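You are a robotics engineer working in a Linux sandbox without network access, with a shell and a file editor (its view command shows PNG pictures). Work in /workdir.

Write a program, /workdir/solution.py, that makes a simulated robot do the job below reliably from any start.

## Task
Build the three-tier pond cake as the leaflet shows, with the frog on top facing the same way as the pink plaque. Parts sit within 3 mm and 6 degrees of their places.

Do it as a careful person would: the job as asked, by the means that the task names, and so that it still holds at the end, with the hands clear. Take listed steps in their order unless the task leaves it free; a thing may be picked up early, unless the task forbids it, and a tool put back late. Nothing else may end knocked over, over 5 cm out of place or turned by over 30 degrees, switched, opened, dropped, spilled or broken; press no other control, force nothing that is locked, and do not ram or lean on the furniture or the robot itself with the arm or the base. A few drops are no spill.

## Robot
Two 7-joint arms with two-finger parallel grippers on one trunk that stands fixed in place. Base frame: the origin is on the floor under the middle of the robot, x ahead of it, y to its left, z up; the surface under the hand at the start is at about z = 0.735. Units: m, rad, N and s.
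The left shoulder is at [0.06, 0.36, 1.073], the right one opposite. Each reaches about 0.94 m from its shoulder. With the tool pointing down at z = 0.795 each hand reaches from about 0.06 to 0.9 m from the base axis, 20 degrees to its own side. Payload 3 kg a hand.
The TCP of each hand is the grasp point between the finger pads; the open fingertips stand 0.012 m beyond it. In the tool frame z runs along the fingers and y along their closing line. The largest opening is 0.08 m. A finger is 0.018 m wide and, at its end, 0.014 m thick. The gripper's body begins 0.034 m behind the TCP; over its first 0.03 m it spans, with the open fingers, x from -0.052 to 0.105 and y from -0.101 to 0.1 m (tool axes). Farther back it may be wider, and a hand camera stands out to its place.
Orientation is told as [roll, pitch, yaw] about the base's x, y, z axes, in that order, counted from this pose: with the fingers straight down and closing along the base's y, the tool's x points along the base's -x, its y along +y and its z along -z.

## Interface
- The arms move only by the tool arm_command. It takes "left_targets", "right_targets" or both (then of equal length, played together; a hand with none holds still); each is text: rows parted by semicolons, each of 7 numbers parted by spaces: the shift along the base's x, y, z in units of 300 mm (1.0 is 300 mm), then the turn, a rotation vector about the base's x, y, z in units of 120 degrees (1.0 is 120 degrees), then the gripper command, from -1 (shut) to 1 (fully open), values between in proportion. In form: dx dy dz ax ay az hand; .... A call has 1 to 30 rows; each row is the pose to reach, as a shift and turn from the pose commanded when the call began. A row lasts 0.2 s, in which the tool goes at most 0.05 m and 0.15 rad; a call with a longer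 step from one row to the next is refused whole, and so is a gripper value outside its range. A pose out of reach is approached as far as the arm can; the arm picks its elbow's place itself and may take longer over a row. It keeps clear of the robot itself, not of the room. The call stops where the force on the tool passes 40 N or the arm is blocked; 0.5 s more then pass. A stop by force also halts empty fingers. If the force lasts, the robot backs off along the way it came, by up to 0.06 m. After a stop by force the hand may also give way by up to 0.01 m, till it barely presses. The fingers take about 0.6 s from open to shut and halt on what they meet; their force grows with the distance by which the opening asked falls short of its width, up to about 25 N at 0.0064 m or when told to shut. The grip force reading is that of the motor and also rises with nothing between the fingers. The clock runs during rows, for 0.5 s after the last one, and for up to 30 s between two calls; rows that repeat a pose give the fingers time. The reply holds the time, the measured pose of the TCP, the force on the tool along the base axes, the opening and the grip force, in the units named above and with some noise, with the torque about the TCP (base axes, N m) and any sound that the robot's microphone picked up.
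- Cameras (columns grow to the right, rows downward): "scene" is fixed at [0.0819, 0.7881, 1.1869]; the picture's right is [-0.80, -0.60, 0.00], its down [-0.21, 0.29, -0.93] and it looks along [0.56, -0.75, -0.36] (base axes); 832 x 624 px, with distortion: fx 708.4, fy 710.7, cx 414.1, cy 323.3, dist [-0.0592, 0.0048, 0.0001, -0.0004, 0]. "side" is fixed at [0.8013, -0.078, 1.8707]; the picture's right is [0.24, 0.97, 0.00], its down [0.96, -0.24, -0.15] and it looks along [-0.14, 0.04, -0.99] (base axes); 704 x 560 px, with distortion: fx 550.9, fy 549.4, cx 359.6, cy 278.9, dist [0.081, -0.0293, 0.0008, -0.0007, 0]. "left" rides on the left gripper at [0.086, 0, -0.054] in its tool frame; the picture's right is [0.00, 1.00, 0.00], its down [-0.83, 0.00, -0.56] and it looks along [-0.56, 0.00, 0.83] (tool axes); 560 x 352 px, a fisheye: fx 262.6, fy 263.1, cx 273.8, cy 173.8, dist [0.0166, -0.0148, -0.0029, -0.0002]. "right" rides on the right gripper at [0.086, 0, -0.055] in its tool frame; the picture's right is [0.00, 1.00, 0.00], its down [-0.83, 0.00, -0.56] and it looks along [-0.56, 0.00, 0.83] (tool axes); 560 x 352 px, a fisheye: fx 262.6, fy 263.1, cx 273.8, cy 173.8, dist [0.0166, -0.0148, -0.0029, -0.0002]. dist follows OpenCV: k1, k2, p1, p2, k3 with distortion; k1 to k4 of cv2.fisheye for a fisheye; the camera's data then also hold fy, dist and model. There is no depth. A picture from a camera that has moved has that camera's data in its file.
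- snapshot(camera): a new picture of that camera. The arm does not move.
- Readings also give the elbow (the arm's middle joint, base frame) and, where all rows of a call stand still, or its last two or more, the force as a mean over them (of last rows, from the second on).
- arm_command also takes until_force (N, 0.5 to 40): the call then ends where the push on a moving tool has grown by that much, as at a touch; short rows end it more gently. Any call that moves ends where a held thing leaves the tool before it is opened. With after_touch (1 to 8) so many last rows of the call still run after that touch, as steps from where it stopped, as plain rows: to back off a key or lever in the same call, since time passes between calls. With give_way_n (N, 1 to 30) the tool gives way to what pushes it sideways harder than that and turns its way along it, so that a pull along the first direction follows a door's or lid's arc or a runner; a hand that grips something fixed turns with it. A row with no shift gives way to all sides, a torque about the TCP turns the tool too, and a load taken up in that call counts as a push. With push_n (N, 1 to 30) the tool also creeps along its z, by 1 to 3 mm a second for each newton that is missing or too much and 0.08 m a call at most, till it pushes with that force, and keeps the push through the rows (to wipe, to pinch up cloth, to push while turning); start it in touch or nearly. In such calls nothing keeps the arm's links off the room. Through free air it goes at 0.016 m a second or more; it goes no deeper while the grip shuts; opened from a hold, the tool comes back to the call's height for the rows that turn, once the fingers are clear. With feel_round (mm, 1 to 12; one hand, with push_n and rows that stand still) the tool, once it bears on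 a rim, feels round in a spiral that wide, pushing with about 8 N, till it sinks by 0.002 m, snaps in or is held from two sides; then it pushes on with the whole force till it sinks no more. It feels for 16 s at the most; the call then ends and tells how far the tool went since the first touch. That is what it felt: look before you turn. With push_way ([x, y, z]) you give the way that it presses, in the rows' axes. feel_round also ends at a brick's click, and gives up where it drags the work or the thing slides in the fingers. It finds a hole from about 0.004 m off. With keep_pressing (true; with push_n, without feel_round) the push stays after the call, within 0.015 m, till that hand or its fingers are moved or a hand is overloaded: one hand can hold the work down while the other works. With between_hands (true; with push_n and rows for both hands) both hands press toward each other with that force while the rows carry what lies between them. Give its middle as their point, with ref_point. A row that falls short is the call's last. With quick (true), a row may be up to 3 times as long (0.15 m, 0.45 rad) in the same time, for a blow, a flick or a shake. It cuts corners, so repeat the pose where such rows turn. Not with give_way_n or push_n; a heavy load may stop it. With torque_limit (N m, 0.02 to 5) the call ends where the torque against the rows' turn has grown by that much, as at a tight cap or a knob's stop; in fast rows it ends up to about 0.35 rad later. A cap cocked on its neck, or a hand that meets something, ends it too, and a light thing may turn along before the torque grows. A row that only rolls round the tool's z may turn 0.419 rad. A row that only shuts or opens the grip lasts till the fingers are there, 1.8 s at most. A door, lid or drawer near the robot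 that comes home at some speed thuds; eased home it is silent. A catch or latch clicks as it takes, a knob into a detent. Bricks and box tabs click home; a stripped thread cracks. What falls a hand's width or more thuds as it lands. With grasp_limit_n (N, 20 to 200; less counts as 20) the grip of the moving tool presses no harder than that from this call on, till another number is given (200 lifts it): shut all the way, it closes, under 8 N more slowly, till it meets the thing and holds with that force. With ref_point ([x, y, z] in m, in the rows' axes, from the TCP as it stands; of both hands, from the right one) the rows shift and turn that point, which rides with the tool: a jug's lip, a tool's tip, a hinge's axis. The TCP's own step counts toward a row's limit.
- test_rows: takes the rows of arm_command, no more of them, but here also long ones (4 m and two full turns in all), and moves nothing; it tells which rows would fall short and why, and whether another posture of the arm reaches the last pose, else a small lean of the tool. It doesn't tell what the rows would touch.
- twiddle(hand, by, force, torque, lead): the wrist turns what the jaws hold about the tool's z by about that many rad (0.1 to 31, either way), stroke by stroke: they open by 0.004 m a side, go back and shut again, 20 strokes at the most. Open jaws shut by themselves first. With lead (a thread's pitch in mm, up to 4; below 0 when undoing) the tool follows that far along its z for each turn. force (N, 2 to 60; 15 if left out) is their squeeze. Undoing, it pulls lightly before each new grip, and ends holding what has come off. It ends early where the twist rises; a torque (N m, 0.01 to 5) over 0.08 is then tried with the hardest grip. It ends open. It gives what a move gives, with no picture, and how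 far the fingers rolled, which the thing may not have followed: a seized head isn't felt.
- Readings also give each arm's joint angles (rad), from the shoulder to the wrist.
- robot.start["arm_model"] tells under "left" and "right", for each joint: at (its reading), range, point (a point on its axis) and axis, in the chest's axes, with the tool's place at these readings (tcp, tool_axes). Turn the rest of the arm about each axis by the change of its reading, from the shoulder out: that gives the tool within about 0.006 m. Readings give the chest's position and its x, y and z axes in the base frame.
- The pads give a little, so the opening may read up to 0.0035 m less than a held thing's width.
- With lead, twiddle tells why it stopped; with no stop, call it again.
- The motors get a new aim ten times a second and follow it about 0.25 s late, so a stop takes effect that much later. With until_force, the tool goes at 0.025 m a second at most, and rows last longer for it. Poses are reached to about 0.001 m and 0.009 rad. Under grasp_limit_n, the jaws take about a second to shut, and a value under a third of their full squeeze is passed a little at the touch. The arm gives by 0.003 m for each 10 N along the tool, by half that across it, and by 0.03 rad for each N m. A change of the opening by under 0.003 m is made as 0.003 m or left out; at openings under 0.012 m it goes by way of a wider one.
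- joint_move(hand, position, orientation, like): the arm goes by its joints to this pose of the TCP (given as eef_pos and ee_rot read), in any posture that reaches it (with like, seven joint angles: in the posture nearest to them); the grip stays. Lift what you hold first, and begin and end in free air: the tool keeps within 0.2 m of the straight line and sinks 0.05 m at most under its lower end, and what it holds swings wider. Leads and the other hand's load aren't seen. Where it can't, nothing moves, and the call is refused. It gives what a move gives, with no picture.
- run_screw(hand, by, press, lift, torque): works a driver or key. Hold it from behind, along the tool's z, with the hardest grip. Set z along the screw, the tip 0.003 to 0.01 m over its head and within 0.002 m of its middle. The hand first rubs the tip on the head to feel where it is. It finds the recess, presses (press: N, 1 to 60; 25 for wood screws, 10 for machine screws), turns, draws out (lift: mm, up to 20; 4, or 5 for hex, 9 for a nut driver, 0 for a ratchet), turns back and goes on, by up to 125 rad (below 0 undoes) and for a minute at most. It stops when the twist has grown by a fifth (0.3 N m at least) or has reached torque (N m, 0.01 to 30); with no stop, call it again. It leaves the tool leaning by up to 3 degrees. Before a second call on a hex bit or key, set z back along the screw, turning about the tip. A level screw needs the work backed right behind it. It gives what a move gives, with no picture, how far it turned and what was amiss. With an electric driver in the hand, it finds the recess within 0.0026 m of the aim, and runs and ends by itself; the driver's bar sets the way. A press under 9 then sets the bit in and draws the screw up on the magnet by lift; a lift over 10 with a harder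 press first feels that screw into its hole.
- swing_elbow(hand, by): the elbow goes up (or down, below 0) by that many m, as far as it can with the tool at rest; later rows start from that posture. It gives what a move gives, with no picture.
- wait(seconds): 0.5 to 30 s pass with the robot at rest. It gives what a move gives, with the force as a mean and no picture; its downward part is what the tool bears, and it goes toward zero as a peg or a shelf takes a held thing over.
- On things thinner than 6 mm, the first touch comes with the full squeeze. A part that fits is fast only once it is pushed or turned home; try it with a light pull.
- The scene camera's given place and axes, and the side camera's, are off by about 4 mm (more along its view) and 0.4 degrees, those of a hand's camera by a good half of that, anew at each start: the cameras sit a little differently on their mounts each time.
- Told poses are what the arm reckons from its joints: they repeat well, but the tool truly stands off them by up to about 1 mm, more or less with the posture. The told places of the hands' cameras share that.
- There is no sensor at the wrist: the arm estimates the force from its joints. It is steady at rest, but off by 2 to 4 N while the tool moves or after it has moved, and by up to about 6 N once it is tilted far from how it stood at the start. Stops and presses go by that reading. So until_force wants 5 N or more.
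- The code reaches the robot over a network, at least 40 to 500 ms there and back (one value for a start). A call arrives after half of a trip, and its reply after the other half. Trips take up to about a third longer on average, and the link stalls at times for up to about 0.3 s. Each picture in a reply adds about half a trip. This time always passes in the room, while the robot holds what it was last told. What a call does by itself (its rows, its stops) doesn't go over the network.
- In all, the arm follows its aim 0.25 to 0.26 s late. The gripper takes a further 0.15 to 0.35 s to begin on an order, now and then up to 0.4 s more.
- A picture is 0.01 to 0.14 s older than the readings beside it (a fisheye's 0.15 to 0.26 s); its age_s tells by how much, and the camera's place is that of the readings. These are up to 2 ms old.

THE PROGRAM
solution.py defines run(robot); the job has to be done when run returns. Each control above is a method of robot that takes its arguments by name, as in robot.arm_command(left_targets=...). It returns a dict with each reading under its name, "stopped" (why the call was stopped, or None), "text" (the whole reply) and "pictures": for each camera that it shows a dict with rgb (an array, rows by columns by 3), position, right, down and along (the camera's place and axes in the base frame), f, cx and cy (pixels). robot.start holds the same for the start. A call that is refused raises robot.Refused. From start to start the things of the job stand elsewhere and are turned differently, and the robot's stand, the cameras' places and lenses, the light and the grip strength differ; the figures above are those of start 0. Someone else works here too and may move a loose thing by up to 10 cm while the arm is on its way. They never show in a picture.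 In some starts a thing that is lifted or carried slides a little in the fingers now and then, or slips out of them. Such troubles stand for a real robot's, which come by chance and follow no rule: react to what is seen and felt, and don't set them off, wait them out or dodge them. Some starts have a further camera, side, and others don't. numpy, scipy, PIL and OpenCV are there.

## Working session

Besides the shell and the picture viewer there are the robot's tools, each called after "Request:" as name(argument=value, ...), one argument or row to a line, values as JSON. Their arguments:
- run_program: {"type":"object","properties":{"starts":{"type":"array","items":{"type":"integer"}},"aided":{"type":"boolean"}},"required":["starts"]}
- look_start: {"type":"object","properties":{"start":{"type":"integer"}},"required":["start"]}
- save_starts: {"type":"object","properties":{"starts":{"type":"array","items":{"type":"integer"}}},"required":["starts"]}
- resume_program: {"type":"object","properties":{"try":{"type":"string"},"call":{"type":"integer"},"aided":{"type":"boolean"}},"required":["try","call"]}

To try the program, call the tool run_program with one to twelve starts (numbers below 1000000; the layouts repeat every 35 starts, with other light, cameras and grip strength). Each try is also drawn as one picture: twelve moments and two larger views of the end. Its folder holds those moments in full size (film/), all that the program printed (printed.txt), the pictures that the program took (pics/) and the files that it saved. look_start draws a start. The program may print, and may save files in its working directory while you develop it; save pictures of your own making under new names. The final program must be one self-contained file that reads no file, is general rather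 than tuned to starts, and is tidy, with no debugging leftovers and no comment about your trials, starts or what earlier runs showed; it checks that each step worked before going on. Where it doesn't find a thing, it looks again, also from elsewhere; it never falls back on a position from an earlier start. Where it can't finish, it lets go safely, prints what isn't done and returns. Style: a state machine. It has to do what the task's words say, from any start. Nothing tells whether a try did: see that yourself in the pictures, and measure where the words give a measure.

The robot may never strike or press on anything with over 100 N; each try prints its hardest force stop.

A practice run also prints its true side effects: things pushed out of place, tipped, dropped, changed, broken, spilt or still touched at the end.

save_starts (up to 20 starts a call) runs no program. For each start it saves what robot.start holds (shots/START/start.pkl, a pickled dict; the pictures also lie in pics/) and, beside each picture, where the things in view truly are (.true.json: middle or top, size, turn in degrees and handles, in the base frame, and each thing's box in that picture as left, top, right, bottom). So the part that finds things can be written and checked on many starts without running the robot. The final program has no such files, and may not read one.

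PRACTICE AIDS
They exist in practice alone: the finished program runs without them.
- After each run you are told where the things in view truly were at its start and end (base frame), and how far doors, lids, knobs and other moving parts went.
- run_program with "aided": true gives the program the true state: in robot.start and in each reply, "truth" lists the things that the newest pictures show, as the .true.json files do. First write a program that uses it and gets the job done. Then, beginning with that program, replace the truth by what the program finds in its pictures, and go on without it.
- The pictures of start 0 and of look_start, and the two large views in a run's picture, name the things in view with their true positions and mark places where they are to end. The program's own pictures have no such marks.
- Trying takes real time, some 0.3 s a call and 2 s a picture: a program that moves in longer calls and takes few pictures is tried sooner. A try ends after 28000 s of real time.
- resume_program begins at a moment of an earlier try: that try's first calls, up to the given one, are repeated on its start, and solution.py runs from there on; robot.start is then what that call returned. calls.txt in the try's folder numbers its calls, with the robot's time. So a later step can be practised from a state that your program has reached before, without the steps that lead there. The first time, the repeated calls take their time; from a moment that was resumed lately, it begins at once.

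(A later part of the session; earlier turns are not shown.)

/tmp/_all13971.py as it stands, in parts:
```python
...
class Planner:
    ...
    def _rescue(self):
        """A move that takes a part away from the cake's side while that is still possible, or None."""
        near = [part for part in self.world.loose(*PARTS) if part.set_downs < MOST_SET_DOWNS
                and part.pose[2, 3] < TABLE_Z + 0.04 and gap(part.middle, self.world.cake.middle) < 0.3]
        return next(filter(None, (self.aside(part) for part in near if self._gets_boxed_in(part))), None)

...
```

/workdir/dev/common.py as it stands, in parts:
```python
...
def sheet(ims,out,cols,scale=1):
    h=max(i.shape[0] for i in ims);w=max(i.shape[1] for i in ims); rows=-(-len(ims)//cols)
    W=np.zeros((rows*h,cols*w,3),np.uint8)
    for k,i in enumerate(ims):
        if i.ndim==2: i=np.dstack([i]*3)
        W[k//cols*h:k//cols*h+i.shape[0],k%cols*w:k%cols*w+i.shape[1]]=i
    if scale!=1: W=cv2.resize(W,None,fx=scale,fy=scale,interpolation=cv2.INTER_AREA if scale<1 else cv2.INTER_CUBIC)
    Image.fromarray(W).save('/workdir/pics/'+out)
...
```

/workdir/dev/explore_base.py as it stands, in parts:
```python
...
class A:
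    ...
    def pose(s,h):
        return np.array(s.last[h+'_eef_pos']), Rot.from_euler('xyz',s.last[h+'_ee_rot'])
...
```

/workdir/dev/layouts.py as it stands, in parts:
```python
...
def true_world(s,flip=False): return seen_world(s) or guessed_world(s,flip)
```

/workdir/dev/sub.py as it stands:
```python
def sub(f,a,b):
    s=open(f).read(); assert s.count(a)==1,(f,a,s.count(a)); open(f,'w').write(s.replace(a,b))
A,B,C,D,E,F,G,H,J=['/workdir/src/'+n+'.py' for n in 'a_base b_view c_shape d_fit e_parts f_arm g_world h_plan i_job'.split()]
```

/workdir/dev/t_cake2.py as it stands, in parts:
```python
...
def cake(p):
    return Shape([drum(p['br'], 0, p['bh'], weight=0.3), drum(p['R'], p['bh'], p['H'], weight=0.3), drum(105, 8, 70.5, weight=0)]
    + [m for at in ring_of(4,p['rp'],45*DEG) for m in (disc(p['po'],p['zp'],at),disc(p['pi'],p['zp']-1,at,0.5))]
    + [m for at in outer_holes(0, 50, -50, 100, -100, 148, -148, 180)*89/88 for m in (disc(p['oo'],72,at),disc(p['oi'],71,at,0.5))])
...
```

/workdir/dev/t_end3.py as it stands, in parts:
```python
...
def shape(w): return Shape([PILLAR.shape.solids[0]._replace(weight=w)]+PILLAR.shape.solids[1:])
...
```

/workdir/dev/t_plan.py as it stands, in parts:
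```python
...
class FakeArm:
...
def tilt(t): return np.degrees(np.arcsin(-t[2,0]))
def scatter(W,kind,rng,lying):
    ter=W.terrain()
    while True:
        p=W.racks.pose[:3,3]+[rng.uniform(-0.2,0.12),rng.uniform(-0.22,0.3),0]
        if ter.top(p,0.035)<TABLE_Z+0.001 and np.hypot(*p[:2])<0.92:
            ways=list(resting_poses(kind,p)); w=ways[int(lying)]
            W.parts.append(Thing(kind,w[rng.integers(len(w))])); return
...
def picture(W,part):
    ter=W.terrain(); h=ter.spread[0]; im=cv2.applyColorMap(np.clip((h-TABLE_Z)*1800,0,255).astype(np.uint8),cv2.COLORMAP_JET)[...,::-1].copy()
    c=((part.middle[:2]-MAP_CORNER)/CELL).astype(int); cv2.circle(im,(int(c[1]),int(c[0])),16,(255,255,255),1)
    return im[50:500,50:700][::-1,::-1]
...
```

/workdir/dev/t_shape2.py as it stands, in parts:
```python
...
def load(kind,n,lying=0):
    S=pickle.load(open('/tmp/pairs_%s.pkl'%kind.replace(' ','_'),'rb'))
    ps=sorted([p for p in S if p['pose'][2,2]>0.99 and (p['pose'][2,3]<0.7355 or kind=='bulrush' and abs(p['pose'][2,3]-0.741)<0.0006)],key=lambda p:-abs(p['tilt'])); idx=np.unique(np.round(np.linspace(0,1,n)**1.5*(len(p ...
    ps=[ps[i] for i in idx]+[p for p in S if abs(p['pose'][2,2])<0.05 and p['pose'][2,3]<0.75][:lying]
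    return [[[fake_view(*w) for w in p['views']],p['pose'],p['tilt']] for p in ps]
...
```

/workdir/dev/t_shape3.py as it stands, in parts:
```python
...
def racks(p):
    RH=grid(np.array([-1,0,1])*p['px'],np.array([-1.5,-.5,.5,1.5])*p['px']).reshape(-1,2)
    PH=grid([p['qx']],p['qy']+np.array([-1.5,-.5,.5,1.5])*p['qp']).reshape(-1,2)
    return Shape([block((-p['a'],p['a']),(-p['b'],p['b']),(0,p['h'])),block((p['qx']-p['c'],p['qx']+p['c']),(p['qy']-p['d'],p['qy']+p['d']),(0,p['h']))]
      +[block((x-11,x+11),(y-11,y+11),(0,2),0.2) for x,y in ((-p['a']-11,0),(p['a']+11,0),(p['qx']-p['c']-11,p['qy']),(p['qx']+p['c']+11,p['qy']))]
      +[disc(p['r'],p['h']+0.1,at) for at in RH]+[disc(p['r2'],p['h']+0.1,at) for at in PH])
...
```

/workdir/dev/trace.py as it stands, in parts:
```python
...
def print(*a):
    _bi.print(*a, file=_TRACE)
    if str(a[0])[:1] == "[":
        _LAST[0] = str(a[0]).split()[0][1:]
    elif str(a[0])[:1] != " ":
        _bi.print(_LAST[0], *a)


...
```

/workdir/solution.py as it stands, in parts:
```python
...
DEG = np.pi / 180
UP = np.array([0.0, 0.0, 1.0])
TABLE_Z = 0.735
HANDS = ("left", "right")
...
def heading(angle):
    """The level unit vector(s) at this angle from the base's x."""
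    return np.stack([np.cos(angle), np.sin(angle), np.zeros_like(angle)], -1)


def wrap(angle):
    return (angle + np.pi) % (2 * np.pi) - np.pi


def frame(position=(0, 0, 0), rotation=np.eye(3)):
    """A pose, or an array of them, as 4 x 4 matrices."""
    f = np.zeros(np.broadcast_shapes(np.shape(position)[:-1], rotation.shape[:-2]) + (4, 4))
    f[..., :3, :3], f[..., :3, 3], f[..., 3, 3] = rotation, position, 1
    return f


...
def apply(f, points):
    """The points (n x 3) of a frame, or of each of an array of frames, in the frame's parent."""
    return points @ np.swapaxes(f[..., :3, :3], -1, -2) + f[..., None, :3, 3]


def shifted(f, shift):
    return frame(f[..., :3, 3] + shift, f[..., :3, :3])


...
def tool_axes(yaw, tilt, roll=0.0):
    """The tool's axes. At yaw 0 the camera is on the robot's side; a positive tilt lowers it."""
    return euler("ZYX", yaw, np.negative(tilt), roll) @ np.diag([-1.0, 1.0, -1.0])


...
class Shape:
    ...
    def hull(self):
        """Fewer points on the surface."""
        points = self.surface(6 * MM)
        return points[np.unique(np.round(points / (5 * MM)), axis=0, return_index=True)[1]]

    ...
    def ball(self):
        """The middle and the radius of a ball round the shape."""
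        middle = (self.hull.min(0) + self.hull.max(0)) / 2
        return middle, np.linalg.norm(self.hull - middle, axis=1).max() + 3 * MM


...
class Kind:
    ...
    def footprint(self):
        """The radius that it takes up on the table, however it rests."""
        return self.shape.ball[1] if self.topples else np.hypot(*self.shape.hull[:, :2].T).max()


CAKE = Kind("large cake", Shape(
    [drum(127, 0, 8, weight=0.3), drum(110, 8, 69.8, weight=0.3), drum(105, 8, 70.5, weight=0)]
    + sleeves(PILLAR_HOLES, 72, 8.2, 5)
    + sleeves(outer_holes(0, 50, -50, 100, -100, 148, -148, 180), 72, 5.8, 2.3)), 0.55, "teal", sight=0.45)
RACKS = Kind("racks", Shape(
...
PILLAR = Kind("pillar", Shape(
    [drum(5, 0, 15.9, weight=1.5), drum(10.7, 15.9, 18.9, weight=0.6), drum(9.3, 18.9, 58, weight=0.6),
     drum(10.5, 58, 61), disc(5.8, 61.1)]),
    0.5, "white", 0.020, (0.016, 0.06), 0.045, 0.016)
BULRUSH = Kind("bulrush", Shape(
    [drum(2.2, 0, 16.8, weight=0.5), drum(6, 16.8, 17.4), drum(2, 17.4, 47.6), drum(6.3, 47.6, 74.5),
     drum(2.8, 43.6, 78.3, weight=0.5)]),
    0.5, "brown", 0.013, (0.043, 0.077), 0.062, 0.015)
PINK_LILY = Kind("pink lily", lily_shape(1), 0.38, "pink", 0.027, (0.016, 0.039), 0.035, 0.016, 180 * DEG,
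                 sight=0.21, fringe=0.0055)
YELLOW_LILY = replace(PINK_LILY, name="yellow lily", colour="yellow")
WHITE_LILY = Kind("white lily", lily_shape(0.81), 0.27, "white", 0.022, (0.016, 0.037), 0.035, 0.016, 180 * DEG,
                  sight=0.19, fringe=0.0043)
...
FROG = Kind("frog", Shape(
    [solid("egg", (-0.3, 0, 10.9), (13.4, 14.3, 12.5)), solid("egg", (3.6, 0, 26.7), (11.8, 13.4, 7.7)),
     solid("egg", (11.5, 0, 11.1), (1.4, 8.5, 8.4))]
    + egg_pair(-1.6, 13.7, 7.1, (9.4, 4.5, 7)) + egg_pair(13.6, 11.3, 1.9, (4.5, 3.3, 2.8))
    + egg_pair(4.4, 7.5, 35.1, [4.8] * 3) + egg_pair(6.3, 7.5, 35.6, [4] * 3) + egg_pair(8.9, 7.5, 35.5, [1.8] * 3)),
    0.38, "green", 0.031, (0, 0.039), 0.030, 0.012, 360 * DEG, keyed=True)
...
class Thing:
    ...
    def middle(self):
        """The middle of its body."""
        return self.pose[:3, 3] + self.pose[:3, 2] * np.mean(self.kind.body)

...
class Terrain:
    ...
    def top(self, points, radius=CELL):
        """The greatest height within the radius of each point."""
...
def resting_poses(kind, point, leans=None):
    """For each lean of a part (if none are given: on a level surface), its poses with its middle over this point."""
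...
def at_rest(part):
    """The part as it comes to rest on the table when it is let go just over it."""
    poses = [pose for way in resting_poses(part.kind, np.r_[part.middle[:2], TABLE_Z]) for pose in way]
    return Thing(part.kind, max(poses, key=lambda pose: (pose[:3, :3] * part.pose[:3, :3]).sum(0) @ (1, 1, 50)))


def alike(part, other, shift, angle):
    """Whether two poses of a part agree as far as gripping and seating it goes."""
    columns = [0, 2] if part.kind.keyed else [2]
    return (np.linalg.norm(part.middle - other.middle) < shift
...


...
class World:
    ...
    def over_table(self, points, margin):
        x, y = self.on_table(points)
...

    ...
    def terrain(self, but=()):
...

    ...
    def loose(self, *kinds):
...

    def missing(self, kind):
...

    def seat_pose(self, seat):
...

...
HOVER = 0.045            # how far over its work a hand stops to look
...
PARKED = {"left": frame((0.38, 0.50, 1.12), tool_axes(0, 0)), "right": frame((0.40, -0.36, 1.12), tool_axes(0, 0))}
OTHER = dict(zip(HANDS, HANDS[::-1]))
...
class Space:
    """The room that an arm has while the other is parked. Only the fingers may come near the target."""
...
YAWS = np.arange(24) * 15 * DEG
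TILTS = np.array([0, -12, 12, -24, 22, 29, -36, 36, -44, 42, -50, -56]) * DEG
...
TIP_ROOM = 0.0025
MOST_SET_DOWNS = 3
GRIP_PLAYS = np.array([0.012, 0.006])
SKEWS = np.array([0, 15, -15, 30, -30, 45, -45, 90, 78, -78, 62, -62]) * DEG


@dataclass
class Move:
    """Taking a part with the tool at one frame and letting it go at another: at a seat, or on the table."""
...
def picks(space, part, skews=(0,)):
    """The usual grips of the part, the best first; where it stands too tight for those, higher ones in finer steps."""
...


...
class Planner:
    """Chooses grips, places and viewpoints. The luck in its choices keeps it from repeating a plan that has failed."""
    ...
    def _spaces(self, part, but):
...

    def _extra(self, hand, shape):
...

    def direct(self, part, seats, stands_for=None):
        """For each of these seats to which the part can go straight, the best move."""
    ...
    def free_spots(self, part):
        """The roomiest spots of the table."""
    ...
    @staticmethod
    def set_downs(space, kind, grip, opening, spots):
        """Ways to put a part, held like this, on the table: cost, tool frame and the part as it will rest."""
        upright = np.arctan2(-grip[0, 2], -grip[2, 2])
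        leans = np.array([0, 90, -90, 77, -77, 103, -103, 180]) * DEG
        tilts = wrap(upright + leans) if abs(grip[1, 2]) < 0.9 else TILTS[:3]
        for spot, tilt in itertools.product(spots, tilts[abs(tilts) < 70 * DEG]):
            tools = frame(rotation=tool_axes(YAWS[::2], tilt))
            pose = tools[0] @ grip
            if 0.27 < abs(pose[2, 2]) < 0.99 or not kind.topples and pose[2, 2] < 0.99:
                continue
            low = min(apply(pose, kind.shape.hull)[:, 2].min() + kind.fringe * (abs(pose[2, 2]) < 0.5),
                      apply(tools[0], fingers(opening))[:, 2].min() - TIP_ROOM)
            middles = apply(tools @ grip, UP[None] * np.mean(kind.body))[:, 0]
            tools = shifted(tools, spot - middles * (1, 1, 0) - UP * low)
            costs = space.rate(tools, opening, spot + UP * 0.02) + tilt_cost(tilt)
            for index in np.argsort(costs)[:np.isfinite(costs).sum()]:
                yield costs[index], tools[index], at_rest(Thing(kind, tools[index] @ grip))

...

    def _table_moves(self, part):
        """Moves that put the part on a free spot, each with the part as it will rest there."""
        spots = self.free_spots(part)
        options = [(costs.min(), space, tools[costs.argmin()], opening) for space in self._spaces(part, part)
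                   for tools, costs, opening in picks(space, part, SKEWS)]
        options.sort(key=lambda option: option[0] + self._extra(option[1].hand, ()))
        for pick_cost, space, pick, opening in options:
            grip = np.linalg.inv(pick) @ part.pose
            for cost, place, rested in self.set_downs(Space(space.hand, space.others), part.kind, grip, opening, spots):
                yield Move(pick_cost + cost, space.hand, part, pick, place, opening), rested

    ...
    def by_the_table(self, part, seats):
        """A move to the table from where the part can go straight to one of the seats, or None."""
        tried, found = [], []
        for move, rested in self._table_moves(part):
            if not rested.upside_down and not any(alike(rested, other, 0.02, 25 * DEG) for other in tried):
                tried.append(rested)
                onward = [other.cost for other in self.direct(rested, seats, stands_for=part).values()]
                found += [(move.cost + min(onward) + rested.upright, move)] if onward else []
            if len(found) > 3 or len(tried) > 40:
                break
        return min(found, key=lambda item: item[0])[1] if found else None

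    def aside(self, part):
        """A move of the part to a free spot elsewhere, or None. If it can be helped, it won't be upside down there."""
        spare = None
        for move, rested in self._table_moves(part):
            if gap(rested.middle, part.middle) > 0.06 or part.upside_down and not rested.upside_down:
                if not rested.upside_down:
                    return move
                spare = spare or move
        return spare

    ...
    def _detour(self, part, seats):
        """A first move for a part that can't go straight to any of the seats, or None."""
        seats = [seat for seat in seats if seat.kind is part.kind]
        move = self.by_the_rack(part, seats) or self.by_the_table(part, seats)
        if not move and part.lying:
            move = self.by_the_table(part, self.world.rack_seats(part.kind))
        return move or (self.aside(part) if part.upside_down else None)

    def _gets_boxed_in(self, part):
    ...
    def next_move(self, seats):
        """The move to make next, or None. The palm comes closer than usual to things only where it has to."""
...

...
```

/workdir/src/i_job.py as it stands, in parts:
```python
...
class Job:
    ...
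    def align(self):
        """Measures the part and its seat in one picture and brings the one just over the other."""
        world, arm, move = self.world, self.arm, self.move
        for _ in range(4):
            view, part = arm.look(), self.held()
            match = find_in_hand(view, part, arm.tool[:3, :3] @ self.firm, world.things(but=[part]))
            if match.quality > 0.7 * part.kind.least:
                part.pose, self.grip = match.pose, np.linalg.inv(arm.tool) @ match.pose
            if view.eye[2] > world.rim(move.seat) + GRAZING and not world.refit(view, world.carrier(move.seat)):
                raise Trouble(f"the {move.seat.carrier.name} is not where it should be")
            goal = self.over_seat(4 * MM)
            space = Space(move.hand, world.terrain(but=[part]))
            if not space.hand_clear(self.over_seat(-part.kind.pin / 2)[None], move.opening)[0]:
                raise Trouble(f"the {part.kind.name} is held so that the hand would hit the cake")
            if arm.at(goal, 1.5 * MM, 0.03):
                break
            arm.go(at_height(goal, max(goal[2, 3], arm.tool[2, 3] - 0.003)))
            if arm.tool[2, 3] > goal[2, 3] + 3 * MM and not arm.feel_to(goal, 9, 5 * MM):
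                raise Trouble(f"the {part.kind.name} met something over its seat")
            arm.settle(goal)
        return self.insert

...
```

View /workdir/pics/tmp.png

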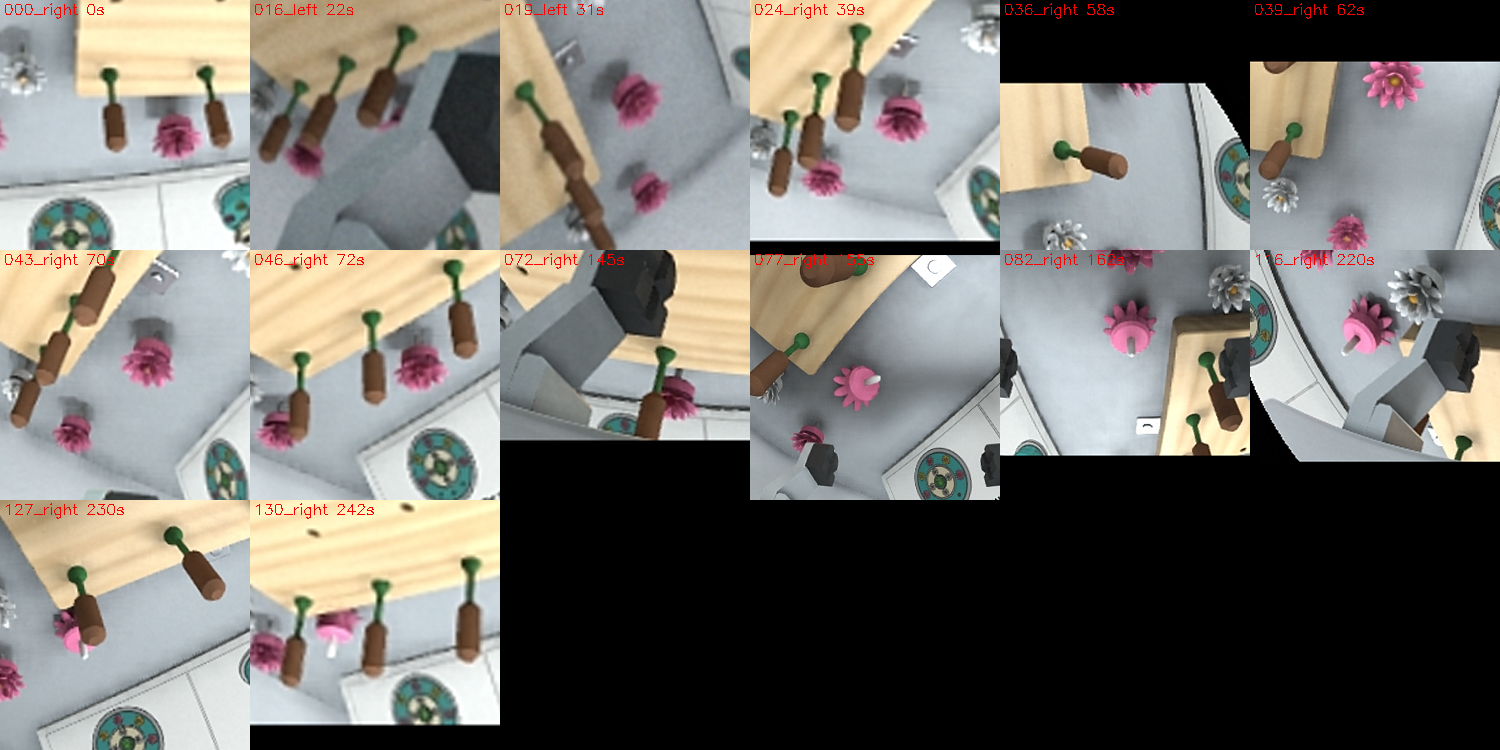

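```bash
cd /workdir; export OPENBLAS_NUM_THREADS=1; PYTHONPATH=$PYTHONPATH:dev python - <<'EOF'
import pickle,numpy as np
L=pickle.load(open('/workdir/runs/029_start519013/log.pkl','rb'))
for i,l in enumerate(L[66:84],66):
    r=l[2]
    if 't' in r: print(i,l[0],round(r['t'],1),np.round(np.array(r['right_eef_pos'])*1000),np.round(r['right_ft_force'],1),r.get('stopped'), [x for x in r.get('text','').split('\n') if 'sound' in x.lower() or 'heard' in x.lower()])
EOF
```

```text
66 arm_command 121.8 [ 809. -416.  834.] [-1.4  0.3 -0.8] None []
68 arm_command 125.6 [ 809. -416.  864.] [-0.3  0.2  0.2] None []
69 joint_move 127.5 [ 770. -247.  864.] [-0.5 -0.1 -0.2] None []
70 arm_command 129.2 [ 769. -245.  848.] [ 0.2 -0.9  0.1] None []
72 joint_move 144.9 [ 400. -360. 1120.] [ 1.5  0.4 -0.5] None []
73 joint_move 149.4 [ 400. -360. 1120.] [-0.4  0.  -0.5] None []
74 wait 150.5 [ 400. -360. 1120.] [-0.5 -0.1 -0.5] None []
76 arm_command 152.3 [ 400. -360. 1120.] [-0.5  0.  -0.9] None []
77 joint_move 154.9 [ 400. -360. 1120.] [-0.5  0.3 -0.4] None []
78 arm_command 156.3 [ 400. -360. 1120.] [-0.2 -0.4 -0.5] None []
80 arm_command 158.6 [ 400. -360. 1120.] [-0.3 -0.3 -0.7] None []
81 joint_move 160.9 [ 400. -360. 1120.] [-0.3 -0.9 -0.6] None []
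82 arm_command 162.1 [ 400. -360. 1120.] [ 0.1 -0.6 -0.4] None []
```

```bash
cd /workdir; export OPENBLAS_NUM_THREADS=1; PYTHONPATH=$PYTHONPATH:dev python - <<'EOF'
import pickle,numpy as np,json
d='/workdir/runs/029_start519013/'
for n in ('067','072','077','082'): print(n,np.round(np.array(json.load(open(d+f'pics/{n}_right.json'))['position'])*1000))
L=pickle.load(open(d+'log.pkl','rb'))
for i,l in enumerate(L[52:68],52):
    r=l[2]
    if 't' in r: print(i,l[0],round(r['t'],1),np.round(np.array(r['right_eef_pos'])*1000),np.round(r['right_ee_rot'],2),np.round(r['right_ft_force'],1),r.get('stopped'))
    else: print(i,l[0],[np.round(np.array(p['position'])*1000) for p in r['pictures'].values()])
EOF
```

```text
067 [ 752. -355.  844.]
072 [ 493. -190.  881.]
077 [ 771. -276.  880.]
082 [ 810. -484.  909.]
52 joint_move 98.7 [ 400. -360. 1120.] [0. 0. 0.] [-0.1  0.2 -0.6] None
53 joint_move 101.8 [ 801. -444.  866.] [ 0.   -0.49 -1.05] [-0.4 -0.4  1.2] None
54 arm_command 102.8 [ 802. -444.  836.] [ 0.   -0.49 -1.05] [-1.   0.2  0.4] None
55 snapshot [array([ 752., -355.,  844.])]
56 arm_command 105.5 [ 802. -444.  857.] [ 0.   -0.49 -1.05] [-0.2  0.4  0.7] None
57 joint_move 107.9 [ 578. -190.  857.] [-0. -0. -0.] [ 0.6 -0.4 -1.9] None
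58 arm_command 108.8 [ 578. -192.  826.] [-0.  0. -0.] [-0.1  0.5 -0.2] None
59 snapshot [array([ 493., -190.,  881.])]
60 arm_command 111.3 [ 578. -192.  856.] [-0.  0. -0.] [ 0.6 -1.2 -0.7] None
61 joint_move 113.9 [ 831. -338.  857.] [ 0.    0.   -0.78] [-0.6  0.3 -0.8] None
62 arm_command 114.9 [ 831. -338.  826.] [-0.    0.   -0.78] [-0.2  0.1 -0.8] None
63 snapshot [array([ 771., -276.,  880.])]
64 arm_command 117.0 [ 832. -338.  857.] [ 0.    0.   -0.78] [ 0.4  0.4 -0.7] None
65 joint_move 120.8 [ 809. -416.  856.] [0.   0.26 1.57] [0.5 0.8 0.1] None
66 arm_command 121.8 [ 809. -416.  834.] [0.   0.26 1.57] [-1.4  0.3 -0.8] None
67 snapshot [array([ 810., -484.,  909.])]
```

```bash
cd /workdir; export OPENBLAS_NUM_THREADS=1; cat dev/common.py | head -30; cat > dev/t_mc2.py <<'EOF'
from t_plan import *
KS=[(PINK_LILY,4),(WHITE_LILY,6),(YELLOW_LILY,4),(WHITE_LILY,6),(PINK_LILY,4),(PILLAR,2)]
def case(k,way,kinds=KS):
    rng=np.random.default_rng(k); s=int(rng.integers(35)); W=true_world(s)
    kind,step=kinds[k%len(kinds)]
    for q in (PINK_LILY,WHITE_LILY):
        if W.missing(q): scatter(W,q,rng,False)
    for x in W.seats:
        if x.step<step:
            p=next(iter(W.loose(x.kind))); p.pose=W.seat_pose(x); x.part=p
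    L=W.loose(kind); old=L[rng.integers(len(L))]; W.parts.remove(old); ter=W.terrain()
    while True:
        pt=old.middle+rng.uniform(0.02,0.1)*heading(rng.uniform(0,2*np.pi)); pt[2]=TABLE_Z
        if not W.over_table(pt[None],0.02)[0]: continue
        w=list(resting_poses(kind,pt))[way]; p=Thing(kind,w[rng.integers(len(w))]); pts=apply(p.pose,kind.shape.hull)
        if (np.maximum(pts[:,2],pt[2])>ter.top(pts,0.004)-0.001).all() and ter.top(pt,0.014)<TABLE_Z+0.003: break
    W.parts.append(p); return s,W,p,step
def play(W,step,verbose=False):
    arms={h:FakeArm(h) for h in HANDS}; rng=np.random.default_rng(0); notes=[]; worst=0
    for n in range(30):
        seats=[x for x in W.seats if not x.part and x.step==step]
        if not seats: return True,notes,worst
        t0=time.process_time(); m=Planner(W,arms,rng).next_move(seats); worst=max(worst,time.process_time()-t0)
        if not m: return False,notes,worst
        part=m.part; grip=np.linalg.inv(m.pick)@part.pose; arms[m.hand].tool=shifted(m.place,UP*HOVER); arms[OTHER[m.hand]].tool=PARKED[OTHER[m.hand]]
        if not (m.seat and m.seat.step): notes.append(f'{part.kind.name[0]}{part.pose[2,2]:.0f}:{tilt(m.pick):.0f}/{tilt(m.place):.0f}'+'R'*bool(m.seat))
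        part.pose=m.place@grip
        if m.seat and m.seat.step: m.seat.part=part
        else:
            part.set_downs+=1
            if not m.seat: part.pose=at_rest(part).pose
    return False,notes,worst
if __name__=='__main__':
    way=int(sys.argv[1]); ks=range(int(sys.argv[2]),int(sys.argv[3])) if len(sys.argv)==4 else map(int,sys.argv[3:]); bad=[]; tot=0; n=0; W_=0
    kinds=KS if way==2 else KS+[(BULRUSH,3),(FROG,9),(PILLAR,2)]
    for k in ks:
        s,W,p,step=case(k,way,kinds); at=np.round((p.middle-W.racks.pose[:3,3])[:2]*1000); ab=np.round(p.middle[:2],2); ok,notes,worst=play(W,step); tot+=len(notes); n+=1; W_=max(W_,worst)
        if not ok: bad.append(k)
        if not ok or len(notes)>4: print(k,s,p.kind.name,at,ab,'ok' if ok else 'STUCK',' '.join(notes)[:110],flush=True)
    print(len(bad),'of',n,bad,'table moves per case %.2f'%(tot/n),'longest plan %.0fs'%W_)
EOF
cat src/*.py > solution.py
export PYTHONPATH=$PYTHONPATH:dev
(timeout 560 python dev/t_mc2.py 2 0 36 > /tmp/a.txt 2>&1 &) ; timeout 560 python dev/t_mc2.py 2 36 72 > /tmp/b.txt 2>&1; sleep 10; cat /tmp/a.txt /tmp/b.txt
```

```text
import sys, glob, json, pickle, time
sys.path.insert(0,'/workdir/dev')
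from PIL import Image
def _src(names):
    return ''.join(open(f).read() for f in sorted(glob.glob(os.environ.get('SRC','/workdir/src')+'/*.py')) if f.split('/')[-1][0] in names)
import os
_f='/tmp/_all%d.py'%os.getpid(); open(_f,'w').write(_src('abcdefghijk'))
exec(compile(open(_f).read(),_f,'exec'))
from cam import start as load_start, truth as load_truth
def tool_of(r,h): return frame(r[h+'_eef_pos'],Rotation.from_euler('xyz',r[h+'_ee_rot']).as_matrix()@np.diag([-1.,1,-1]))
from types import SimpleNamespace as NS
def fake_view(p,hand,tool,opening,camera):
    v=View(p,NS(hand=hand,tool=tool,opening=opening,camera=camera)); v.told=v.pose; return v
def told_camera(st,h): return np.linalg.inv(tool_of(st,h))@told_pose(st['pictures'][h])
def start_views(s):
    st=load_start(s)
    return {c:fake_view(st['pictures'][c],c,tool_of(st,c),0.08,told_camera(st,c)) for c in HANDS}
def sheet(ims,out,cols,scale=1):
    h=max(i.shape[0] for i in ims);w=max(i.shape[1] for i in ims); rows=-(-len(ims)//cols)
    W=np.zeros((rows*h,cols*w,3),np.uint8)
    for k,i in enumerate(ims):
        if i.ndim==2: i=np.dstack([i]*3)
        W[k//cols*h:k//cols*h+i.shape[0],k%cols*w:k%cols*w+i.shape[1]]=i
    if scale!=1: W=cv2.resize(W,None,fx=scale,fy=scale,interpolation=cv2.INTER_AREA if scale<1 else cv2.INTER_CUBIC)
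    Image.fromarray(W).save('/workdir/pics/'+out)
def load_run(run):
    """list of (tag, view, truth, hand) for the snapshots of a recorded run, and the log"""
    d=f'/workdir/runs/{run}'; L=pickle.load(open(d+'/log.pkl','rb'))
    files=[f for f in sorted(glob.glob(d+'/pics/*.png'),key=lambda f:int(f.split('/')[-1].split('_')[0]) if f.split('/')[-1][0].isdigit() else -1) if f.split('/')[-1][0].isdigit() and not f.split('/')[-1].startswith('000')]
    out=[]; last=L[0][2]; k=0
30 3 pink lily [150. -34.] [ 0.83 -0.3 ] STUCK p-1:12/12 p-1:-50/27 y-1:-54/23 m1:-0/-0
35 3 pillar [ 76. 587.] [0.76 0.32] ok p1:-36/-36 m1:-0/-0 s1:-24/-24 m1:-0/-0 p1:-0/-0 p-1:-51/26
1 of 36 [30] table moves per case 2.14 longest plan 6s
42 3 pink lily [240. 293.] [0.92 0.03] STUCK y-1:-54/23
47 3 pillar [-140.  626.] [0.54 0.36] ok p1:-36/-36 l1:-24/-24 l1:-0/-0 l1:-0/-0 p-1:-45/-45 m1:-0/-0 m1:-0/-0 m1:-0/-0 p-1:-54/23
62 15 yellow lily [-169.  -59.] [ 0.46 -0.37] ok y0:-12/-12 y-1:-3/-3 y-1:-0/-0 y-1:-0/-0 y-1:29/-48
65 6 pillar [-86. 713.] [0.6 0.4] ok l1:-44/-44 p-1:-44/-44 m1:-0/-0 m1:-0/-0 p-1:-50/27
71 33 pillar [245. 577.] [0.93 0.31] STUCK l1:-24/-24 p-0:-0/0 m1:-0/-0
2 of 36 [42, 71] table moves per case 2.44 longest plan 8s
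```

```bash
cd /workdir; export OPENBLAS_NUM_THREADS=1; export PYTHONPATH=$PYTHONPATH:dev; cp -r src /tmp/src_ctx_g0; python - <<'EOF'
from sub import *
sub(H,'''        leans = np.array([0, 90, -90, 77, -77, 103, -103, 180]) * DEG
        tilts = wrap(upright + leans) if abs(grip[1, 2]) < 0.9 else TILTS[:3]
        for spot, tilt in itertools.product(spots, tilts[abs(tilts) < 70 * DEG]):
            tools = frame(rotation=tool_axes(YAWS[::2], tilt))
            pose = tools[0] @ grip
            if 0.27 < abs(pose[2, 2]) < 0.99 or not kind.topples and pose[2, 2] < 0.99:
                continue
''','''        tilts = wrap(upright + LEANS) if abs(grip[1, 2]) < 0.9 else TILTS[:3]
        for spot, tilt in itertools.product(spots, tilts[abs(tilts) < 70 * DEG]):
            tools = frame(rotation=tool_axes(YAWS[::2], tilt))
            pose = tools[0] @ grip
            if not (pose[2, 2] > 0.99 or kind.topples and (-0.48 < pose[2, 2] < 0.27 or pose[2, 2] < -0.99)):
                continue
''')
sub(H,'''SKEWS = np.array([0, 15, -15, 30, -30, 45, -45, 90, 78, -78, 62, -62]) * DEG
''','''SKEWS = np.array([0, 15, -15, 30, -30, 45, -45, 90, 78, -78, 62, -62]) * DEG
# How far from upright a part may be let go on the table: it then stands, settles on its side or stands on its head.
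LEANS = np.array([0, 90, -90, 77, -77, 103, -103, 117, -117, 180]) * DEG
''')
sub(H,'''    def _table_moves(self, part):
        """Moves that put the part on a free spot, each with the part as it will rest there."""
        spots = self.free_spots(part)
        options = [(costs.min(), space, tools[costs.argmin()], opening) for space in self._spaces(part, part)
''','''    def _table_moves(self, part, stands_for=None):
        """Moves that put the part on a free spot, each with the part as it will rest there."""
        spots, spaces = self.free_spots(stands_for or part), self._spaces(part, stands_for or part)
        options = [(costs.min(), space, tools[costs.argmin()], opening) for space in spaces
''')
sub(H,'''    def aside(self, part):
''','''    def turned_over(self, part):
        """A move that lays an upside-down part on its side, else one to a spot where that can be done, or None."""
        stops = {}
        for move, rested in self._table_moves(part):
            if not rested.upside_down:
                return move
            stops.setdefault(tuple(rested.middle.round(2)), (move, rested))
        return next((move for move, rested in stops.values()
                     if not all(then.upside_down for _, then in self._table_moves(rested, stands_for=part))), None)

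    def aside(self, part):
''')
sub(H,'''(self.aside(part) if part.upside_down else None)''','''(self.turned_over(part) if part.upside_down else None)''')
EOF
cat src/*.py > solution.py
(timeout 560 python dev/t_mc2.py 2 0 36 > /tmp/a.txt 2>&1 &) ; timeout 560 python dev/t_mc2.py 2 36 72 > /tmp/b.txt 2>&1; sleep 10; cat /tmp/a.txt /tmp/b.txt; python dev/t_flip.py | grep Counter
```

```text
30 3 pink lily [150. -34.] [ 0.83 -0.3 ] STUCK p-1:12/-51 y-1:-54/23 m1:-0/-0
42 3 pink lily [240. 293.] [0.92 0.03] STUCK y-1:-54/9
47 3 pillar [-140.  626.] [0.54 0.36] ok p1:-36/-36 l1:-24/-24 l1:-0/-0 l1:-0/-0 p-1:-45/18
71 33 pillar [245. 577.] [0.93 0.31] STUCK l1:-24/-24 p-0:-0/0 m1:-0/-0
2 of 36 [42, 71] table moves per case 1.67 longest plan 5s
Counter({('right', 0, 0, -1): 21, ('right', -12, -12, -1): 13, ('right', -24, -24, -1): 12, ('right', 12, 12, -1): 8, ('right', 12, -51, 0): 1})
Counter({('left', 0, 0, -1): 32, ('left', -12, -12, -1): 27, ('right', 0, 0, -1): 21, ('left', -24, -24, -1): 21, ('left', 12, 12, -1): 18, ('right', -12, -12, -1): 13, ('right', -24, -24, -1): 12, ('left', 22, 22, -1): 10, ('left', -36, -36, -1): 9, ('right', 12, 12, -1): 8, ('right', -44, 19, 0): 8, ('right', -36, -36, -1): 7, ('left', 22, -41, 0): 7, ('left', -36, 27, 0): 5, ('right', -44, -44, -1): 3, ('right', -36, 27, 0): 2, ('right', 12, -51, 0): 1})
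Counter({('left', 0, 0, -1): 32, ('left', -12, -12, -1): 27, ('right', -12, -12, -1): 13})
```

```bash
cd /workdir; export OPENBLAS_NUM_THREADS=1; export PYTHONPATH=$PYTHONPATH:dev; cat /tmp/a.txt | tail -2; cat > dev/t_why.py <<'EOF'
from t_mc2 import *
way=int(sys.argv[1]); kinds=KS if way==2 else KS+[(BULRUSH,3),(FROG,9),(PILLAR,2)]; ims=[]
for k in map(int,sys.argv[2:]):
    s,W,p,step=case(k,way,kinds); ok,notes,_=play(W,step)
    seats=[x for x in W.seats if not x.part and x.step==step]
    print(k,s,'cake',np.round(W.cake.pose[:2,3],2),[np.round(x.place[:2,3]*1000).tolist() for x in seats])
    for q in [q for kd in {x.kind for x in seats} for q in W.loose(kd)]:
        print('  ',q.kind.name,np.round(q.middle,3),np.round(q.pose[:3,2],2),q.set_downs,q is p)
        if os.environ.get('WHY'): why(W,q)
        ims.append(picture(W,q))
sheet(ims,'tmp.png',3,0.7)
EOF
python dev/t_why.py 2 30 42 71
```

```text
30 3 pink lily [150. -34.] [ 0.83 -0.3 ] STUCK p-1:12/-51 y-1:-54/23 m1:-0/-0
30 3 cake [0.69 0.02] [[89.0, 0.0]]
   pink lily [0.889 0.071 0.763] [0. 0. 1.] 0 False
42 3 cake [0.69 0.02] [[89.0, 0.0]]
   pink lily [0.924 0.028 0.746] [ 0.  0. -1.] 0 True
71 33 cake [0.68 0.02] [[30.0, -30.0]]
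   pillar [0.93  0.312 0.757] [ 0.  0. -1.] 0 True
```

View /workdir/pics/tmp.png

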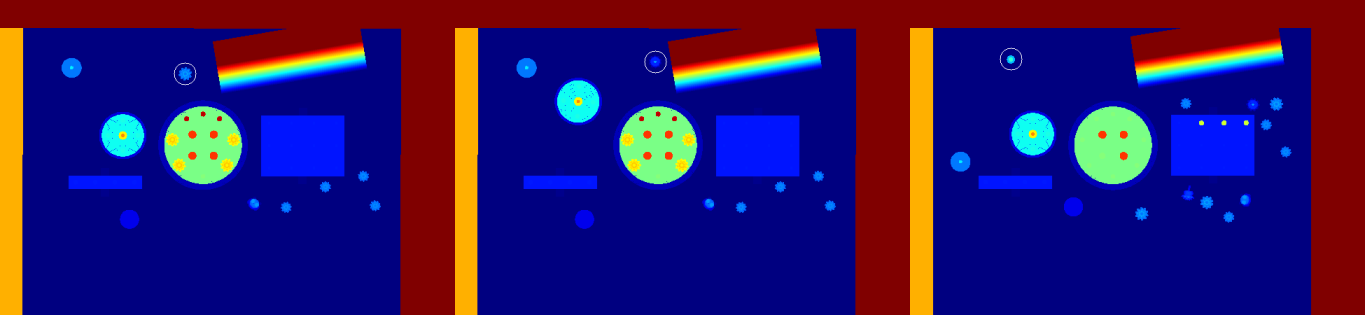

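```bash
cd /workdir; export OPENBLAS_NUM_THREADS=1; export PYTHONPATH=$PYTHONPATH:dev; cat /tmp/a.txt; ps aux | grep t_mc2 | head -3; python - <<'EOF'
import re
s=open('/workdir/dev/t_mc2.py').read()
s=s.replace("""    for x in W.seats:
        if x.step<step:
""","""    for _ in range(4):
        m=Planner(W,{h:FakeArm(h) for h in HANDS},rng)._rescue()
        if not m: break
        m.part.pose=at_rest(Thing(m.part.kind,m.place@np.linalg.inv(m.pick)@m.part.pose)).pose
    for x in W.seats:
        if x.step<step:
""")
open('/workdir/dev/t_mc2.py','w').write(s)
EOF
(timeout 1500 python dev/t_mc2.py 1 0 90 > /tmp/a.txt 2>&1 &) ; timeout 1500 python dev/t_mc2.py 1 90 180 > /tmp/b.txt 2>&1; sleep 30; cat /tmp/a.txt /tmp/b.txt
```

```text
30 3 pink lily [150. -34.] [ 0.83 -0.3 ] STUCK p-1:12/-51 y-1:-54/23 m1:-0/-0
35 3 pillar [ 76. 587.] [0.76 0.32] ok p1:-36/-36 m1:-0/-0 s1:-24/-24 m1:-0/-0 p1:-0/-0 p-1:-51/12
1 of 36 [30] table moves per case 1.67 longest plan 6s
agent    14267  0.0  0.0   4320  2640 ?        S    02:07   0:00 grep t_mc2
Still running in the background as job /tmp/bash_jobs.1000/df58c9233894 (pid 14263).
```

```bash
sleep 45; cat /tmp/a.txt /tmp/b.txt
```

```text
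15 32 bulrush [131. -63.] [ 0.77 -0.33] ok w1:-24/-24 w1:-12/-12 b0:12/12 b0:-12/-39 b0:-36/54R
32 30 pillar [226. 291.] [0.91 0.03] STUCK 
52 33 frog [-155.  -74.] [ 0.53 -0.34] STUCK f0:-24/-24 f0:-12/-12 f0:-24/-24
69 1 bulrush [159.  37.] [ 0.74 -0.23] ok p1:-24/-24 b0:-24/-37 w1:-24/-24 w1:-36/-36 b0:-44/-17 b0:29/-61R
87 21 bulrush [103. 106.] [ 0.69 -0.16] STUCK f1:-0/-0 y1:-12/-12
89 30 pillar [227. 741.] [0.91 0.48] STUCK p1:-36/-36
4 of 90 [32, 52, 87, 89] table moves per case 1.14 longest plan 26s
97 4 frog [-130.  166.] [ 0.45 -0.1 ] STUCK f0:-36/-36 f0:-12/-12 f0:-12/-12
100 26 white lily [-151. -256.] [ 0.58 -0.52] STUCK 
142 0 frog [-161. -104.] [ 0.52 -0.37] STUCK f0:-12/-12 f0:-12/-12 f0:-12/-12
175 26 pink lily [113. 155.] [ 0.85 -0.11] STUCK 
4 of 90 [97, 100, 142, 175] table moves per case 0.93 longest plan 27s
```

```bash
cd /workdir; export OPENBLAS_NUM_THREADS=1; export PYTHONPATH=$PYTHONPATH:dev; python dev/t_why.py 1 32 87 89 100 175 97
```

```text
32 30 cake [0.68 0.02] [[30.0, -30.0]]
   pillar [0.911 0.026 0.745] [ 0.87 -0.5   0.  ] 0 True
87 21 cake [0.58 0.02] [[-75.0, 47.0]]
   bulrush [ 0.687 -0.159  0.741] [-0.26 -0.97  0.  ] 0 True
89 30 cake [0.68 0.02] [[30.0, -30.0]]
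   pillar [0.912 0.476 0.745] [-0.97 -0.26  0.  ] 0 True
100 26 cake [0.74 0.02] [[43.0, 0.0]]
   white lily [ 0.584 -0.521  0.746] [0.97 0.26 0.  ] 0 True
175 26 cake [0.74 0.02] [[89.0, 0.0]]
   pink lily [ 0.849 -0.11   0.748] [-0.71  0.71  0.  ] 0 True
97 4 cake [ 0.58 -0.  ] [[0.0, 0.0]]
   frog [0.601 0.229 0.75 ] [1. 0. 0.] 3 True
```

View /workdir/pics/tmp.png

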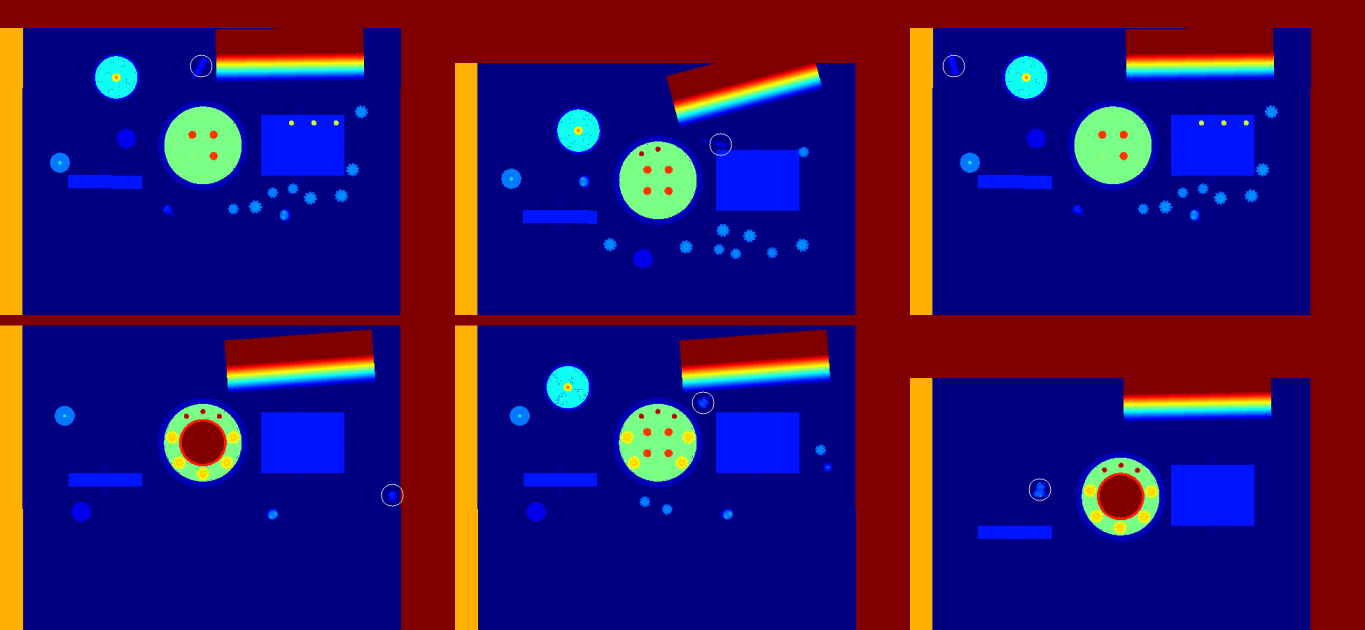

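```bash
cd /workdir; export OPENBLAS_NUM_THREADS=1; export PYTHONPATH=$PYTHONPATH:dev; cp /tmp/src_ctx_g0/*.py src/; python - <<'EOF'
from sub import *
sub(E,'''        return self.shape.ball[1] if self.topples else np.hypot(*self.shape.hull[:, :2].T).max()
''','''        return self.shape.ball[1] if self.topples else np.hypot(*self.shape.hull[:, :2].T).max()

    @property
    def squat(self):
        """Whether it stands on the whole width of its body, so that it rights itself from a slant."""
        return self.body[0] == 0
''')
sub(H,'''    def set_downs(space, kind, grip, opening, spots):
''','''    def set_downs(space, kind, grip, opening, spots, leans=LEANS):
''')
sub(H,'''        leans = np.array([0, 90, -90, 77, -77, 103, -103, 180]) * DEG
        tilts = wrap(upright + leans) if abs(grip[1, 2]) < 0.9 else TILTS[:3]
        for spot, tilt in itertools.product(spots, tilts[abs(tilts) < 70 * DEG]):
            tools = frame(rotation=tool_axes(YAWS[::2], tilt))
            pose = tools[0] @ grip
            if 0.27 < abs(pose[2, 2]) < 0.99 or not kind.topples and pose[2, 2] < 0.99:
                continue
''','''        tilts = wrap(upright + leans) if abs(grip[1, 2]) < 0.9 else TILTS[:3]
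        for spot, tilt in itertools.product(spots, tilts[abs(tilts) < 70 * DEG]):
            tools = frame(rotation=tool_axes(YAWS[::2], tilt))
            pose = tools[0] @ grip
            stands, lies = pose[2, 2] > (0.9 if kind.squat else 0.99), -0.46 < pose[2, 2] < 0.27 or pose[2, 2] < -0.99
            if not (stands or lies and kind.topples):
                continue
''')
sub(H,'''SKEWS = np.array([0, 15, -15, 30, -30, 45, -45, 90, 78, -78, 62, -62]) * DEG
''','''SKEWS = np.array([0, 15, -15, 30, -30, 45, -45, 90, 78, -78, 62, -62]) * DEG
# How far from upright a part is let go on the table. To turn it up, it may have to tip the last of the way by itself.
LEANS = np.array([0, 90, -90, 77, -77, 103, -103, 180]) * DEG
ONTO_ITS_SIDE = np.array([90, -90, 77, -77, 103, -103, 117, -117]) * DEG
ONTO_ITS_FOOT = np.array([0, 12, -12, 24, -24]) * DEG
''')
sub(H,'''    def _table_moves(self, part):
        """Moves that put the part on a free spot, each with the part as it will rest there."""
        spots = self.free_spots(part)
        options = [(costs.min(), space, tools[costs.argmin()], opening) for space in self._spaces(part, part)
                   for tools, costs, opening in picks(space, part, SKEWS)]
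        options.sort(key=lambda option: option[0] + self._extra(option[1].hand, ()))
        for pick_cost, space, pick, opening in options:
            grip = np.linalg.inv(pick) @ part.pose
            for cost, place, rested in self.set_downs(Space(space.hand, space.others), part.kind, grip, opening, spots):
                yield Move(pick_cost + cost, space.hand, part, pick, place, opening), rested
''','''    def _table_moves(self, part, leans=LEANS, stands_for=None):
        """Moves that put the part on a free spot, each in another way and with the part as it will rest there."""
        spots, spaces, rests = self.free_spots(stands_for or part), self._spaces(part, stands_for or part), []
        options = [(costs.min(), space, tools[costs.argmin()], opening) for space in spaces
                   for tools, costs, opening in picks(space, part, SKEWS)]
        options.sort(key=lambda option: option[0] + self._extra(option[1].hand, ()))
        for pick_cost, space, pick, opening in options:
            grip, emptied = np.linalg.inv(pick) @ part.pose, Space(space.hand, space.others)
            for cost, place, rested in self.set_downs(emptied, part.kind, grip, opening, spots, leans):
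                if not any(alike(rested, other, 0.02, 25 * DEG) for other in rests):
                    rests.append(rested)
                    yield Move(pick_cost + cost, space.hand, part, pick, place, opening), rested
''')
sub(H,'''        tried, found = [], []
        for move, rested in self._table_moves(part):
            if not rested.upside_down and not any(alike(rested, other, 0.02, 25 * DEG) for other in tried):
                tried.append(rested)
                onward = [other.cost for other in self.direct(rested, seats, stands_for=part).values()]
                found += [(move.cost + min(onward) + rested.upright, move)] if onward else []
            if len(found) > 3 or len(tried) > 40:
                break
        return min(found, key=lambda item: item[0])[1] if found else None
''','''        ways, found = ((move, rested) for move, rested in self._table_moves(part) if not rested.upside_down), []
        for move, rested in itertools.islice(ways, MOST_WAYS):
            onward = [other.cost for other in self.direct(rested, seats, stands_for=part).values()]
            found += [(move.cost + min(onward) + rested.upright, move)] if onward else []
            if len(found) > 3:
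                break
        return min(found, key=lambda item: item[0])[1] if found else None

    def turned_up(self, part):
        """A move that turns the part a quarter toward upright, else one to a spot where that can be done, or None."""
        def quarter_turn(thing):
            ways = self._table_moves(thing, ONTO_ITS_SIDE if thing.upside_down else ONTO_ITS_FOOT, stands_for=part)
            return next((move for move, rested in ways if rested.upright or thing.upside_down and rested.lying), None)

        ways = ((move, rested) for move, rested in self._table_moves(part) if rested.upside_down == part.upside_down)
        return quarter_turn(part) or next(
            (move for move, rested in itertools.islice(ways, MOST_WAYS) if quarter_turn(rested)), None)
''')
sub(H,'''MOST_SET_DOWNS = 3
''','''MOST_SET_DOWNS, MOST_WAYS = 3, 41
''')
sub(H,'''        return move or (self.aside(part) if part.upside_down else None)
''','''        return move or (self.turned_up(part) if part.upside_down or part.lying and part.kind.squat else None)
''')
EOF
cat src/*.py > solution.py; awk 'length>120' solution.py
cat > dev/t_mc3.py <<'EOF'
from t_mc2 import *
bad=0;tot=0;W_=0;ks=range(int(sys.argv[1]),int(sys.argv[2]))
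for k in ks:
    s,W,p,step=case(k,1 if k%5 else 2,[(FROG,9)]); ab=np.round(p.middle[:2],2); ok,notes,worst=play(W,step); tot+=len(notes); W_=max(W_,worst); bad+=not ok
    if not ok or len(notes)>1 or worst>10: print(k,s,ab,'ok' if ok else 'STUCK',' '.join(notes)[:110],round(worst),flush=True)
print(bad,'of',len(ks),tot/len(ks),W_)
EOF
(timeout 550 python dev/t_mc3.py 0 20 > /tmp/a.txt 2>&1 &) ; timeout 550 python dev/t_mc3.py 20 40 > /tmp/b.txt 2>&1; sleep 20; cat /tmp/a.txt /tmp/b.txt
```

```text
5 23 [0.51 0.07] ok f-1:12/-51 f0:-0/-66 14
14 5 [ 0.37 -0.19] ok f0:29/-61 13
15 32 [ 0.42 -0.06] ok f-1:12/-51 f0:-0/-13 12
0 of 20 0.95 13.575887242999997
25 17 [ 0.5  -0.19] ok f-1:-50/27 11
30 3 [ 0.49 -0.14] ok f-1:29/-48 12
31 19 [ 0.35 -0.38] ok f0:-24/-24 f0:-0/-66 22
33 30 [ 0.51 -0.22] ok f0:-0/-66 13
0 of 20 0.9 21.743293560000012
```

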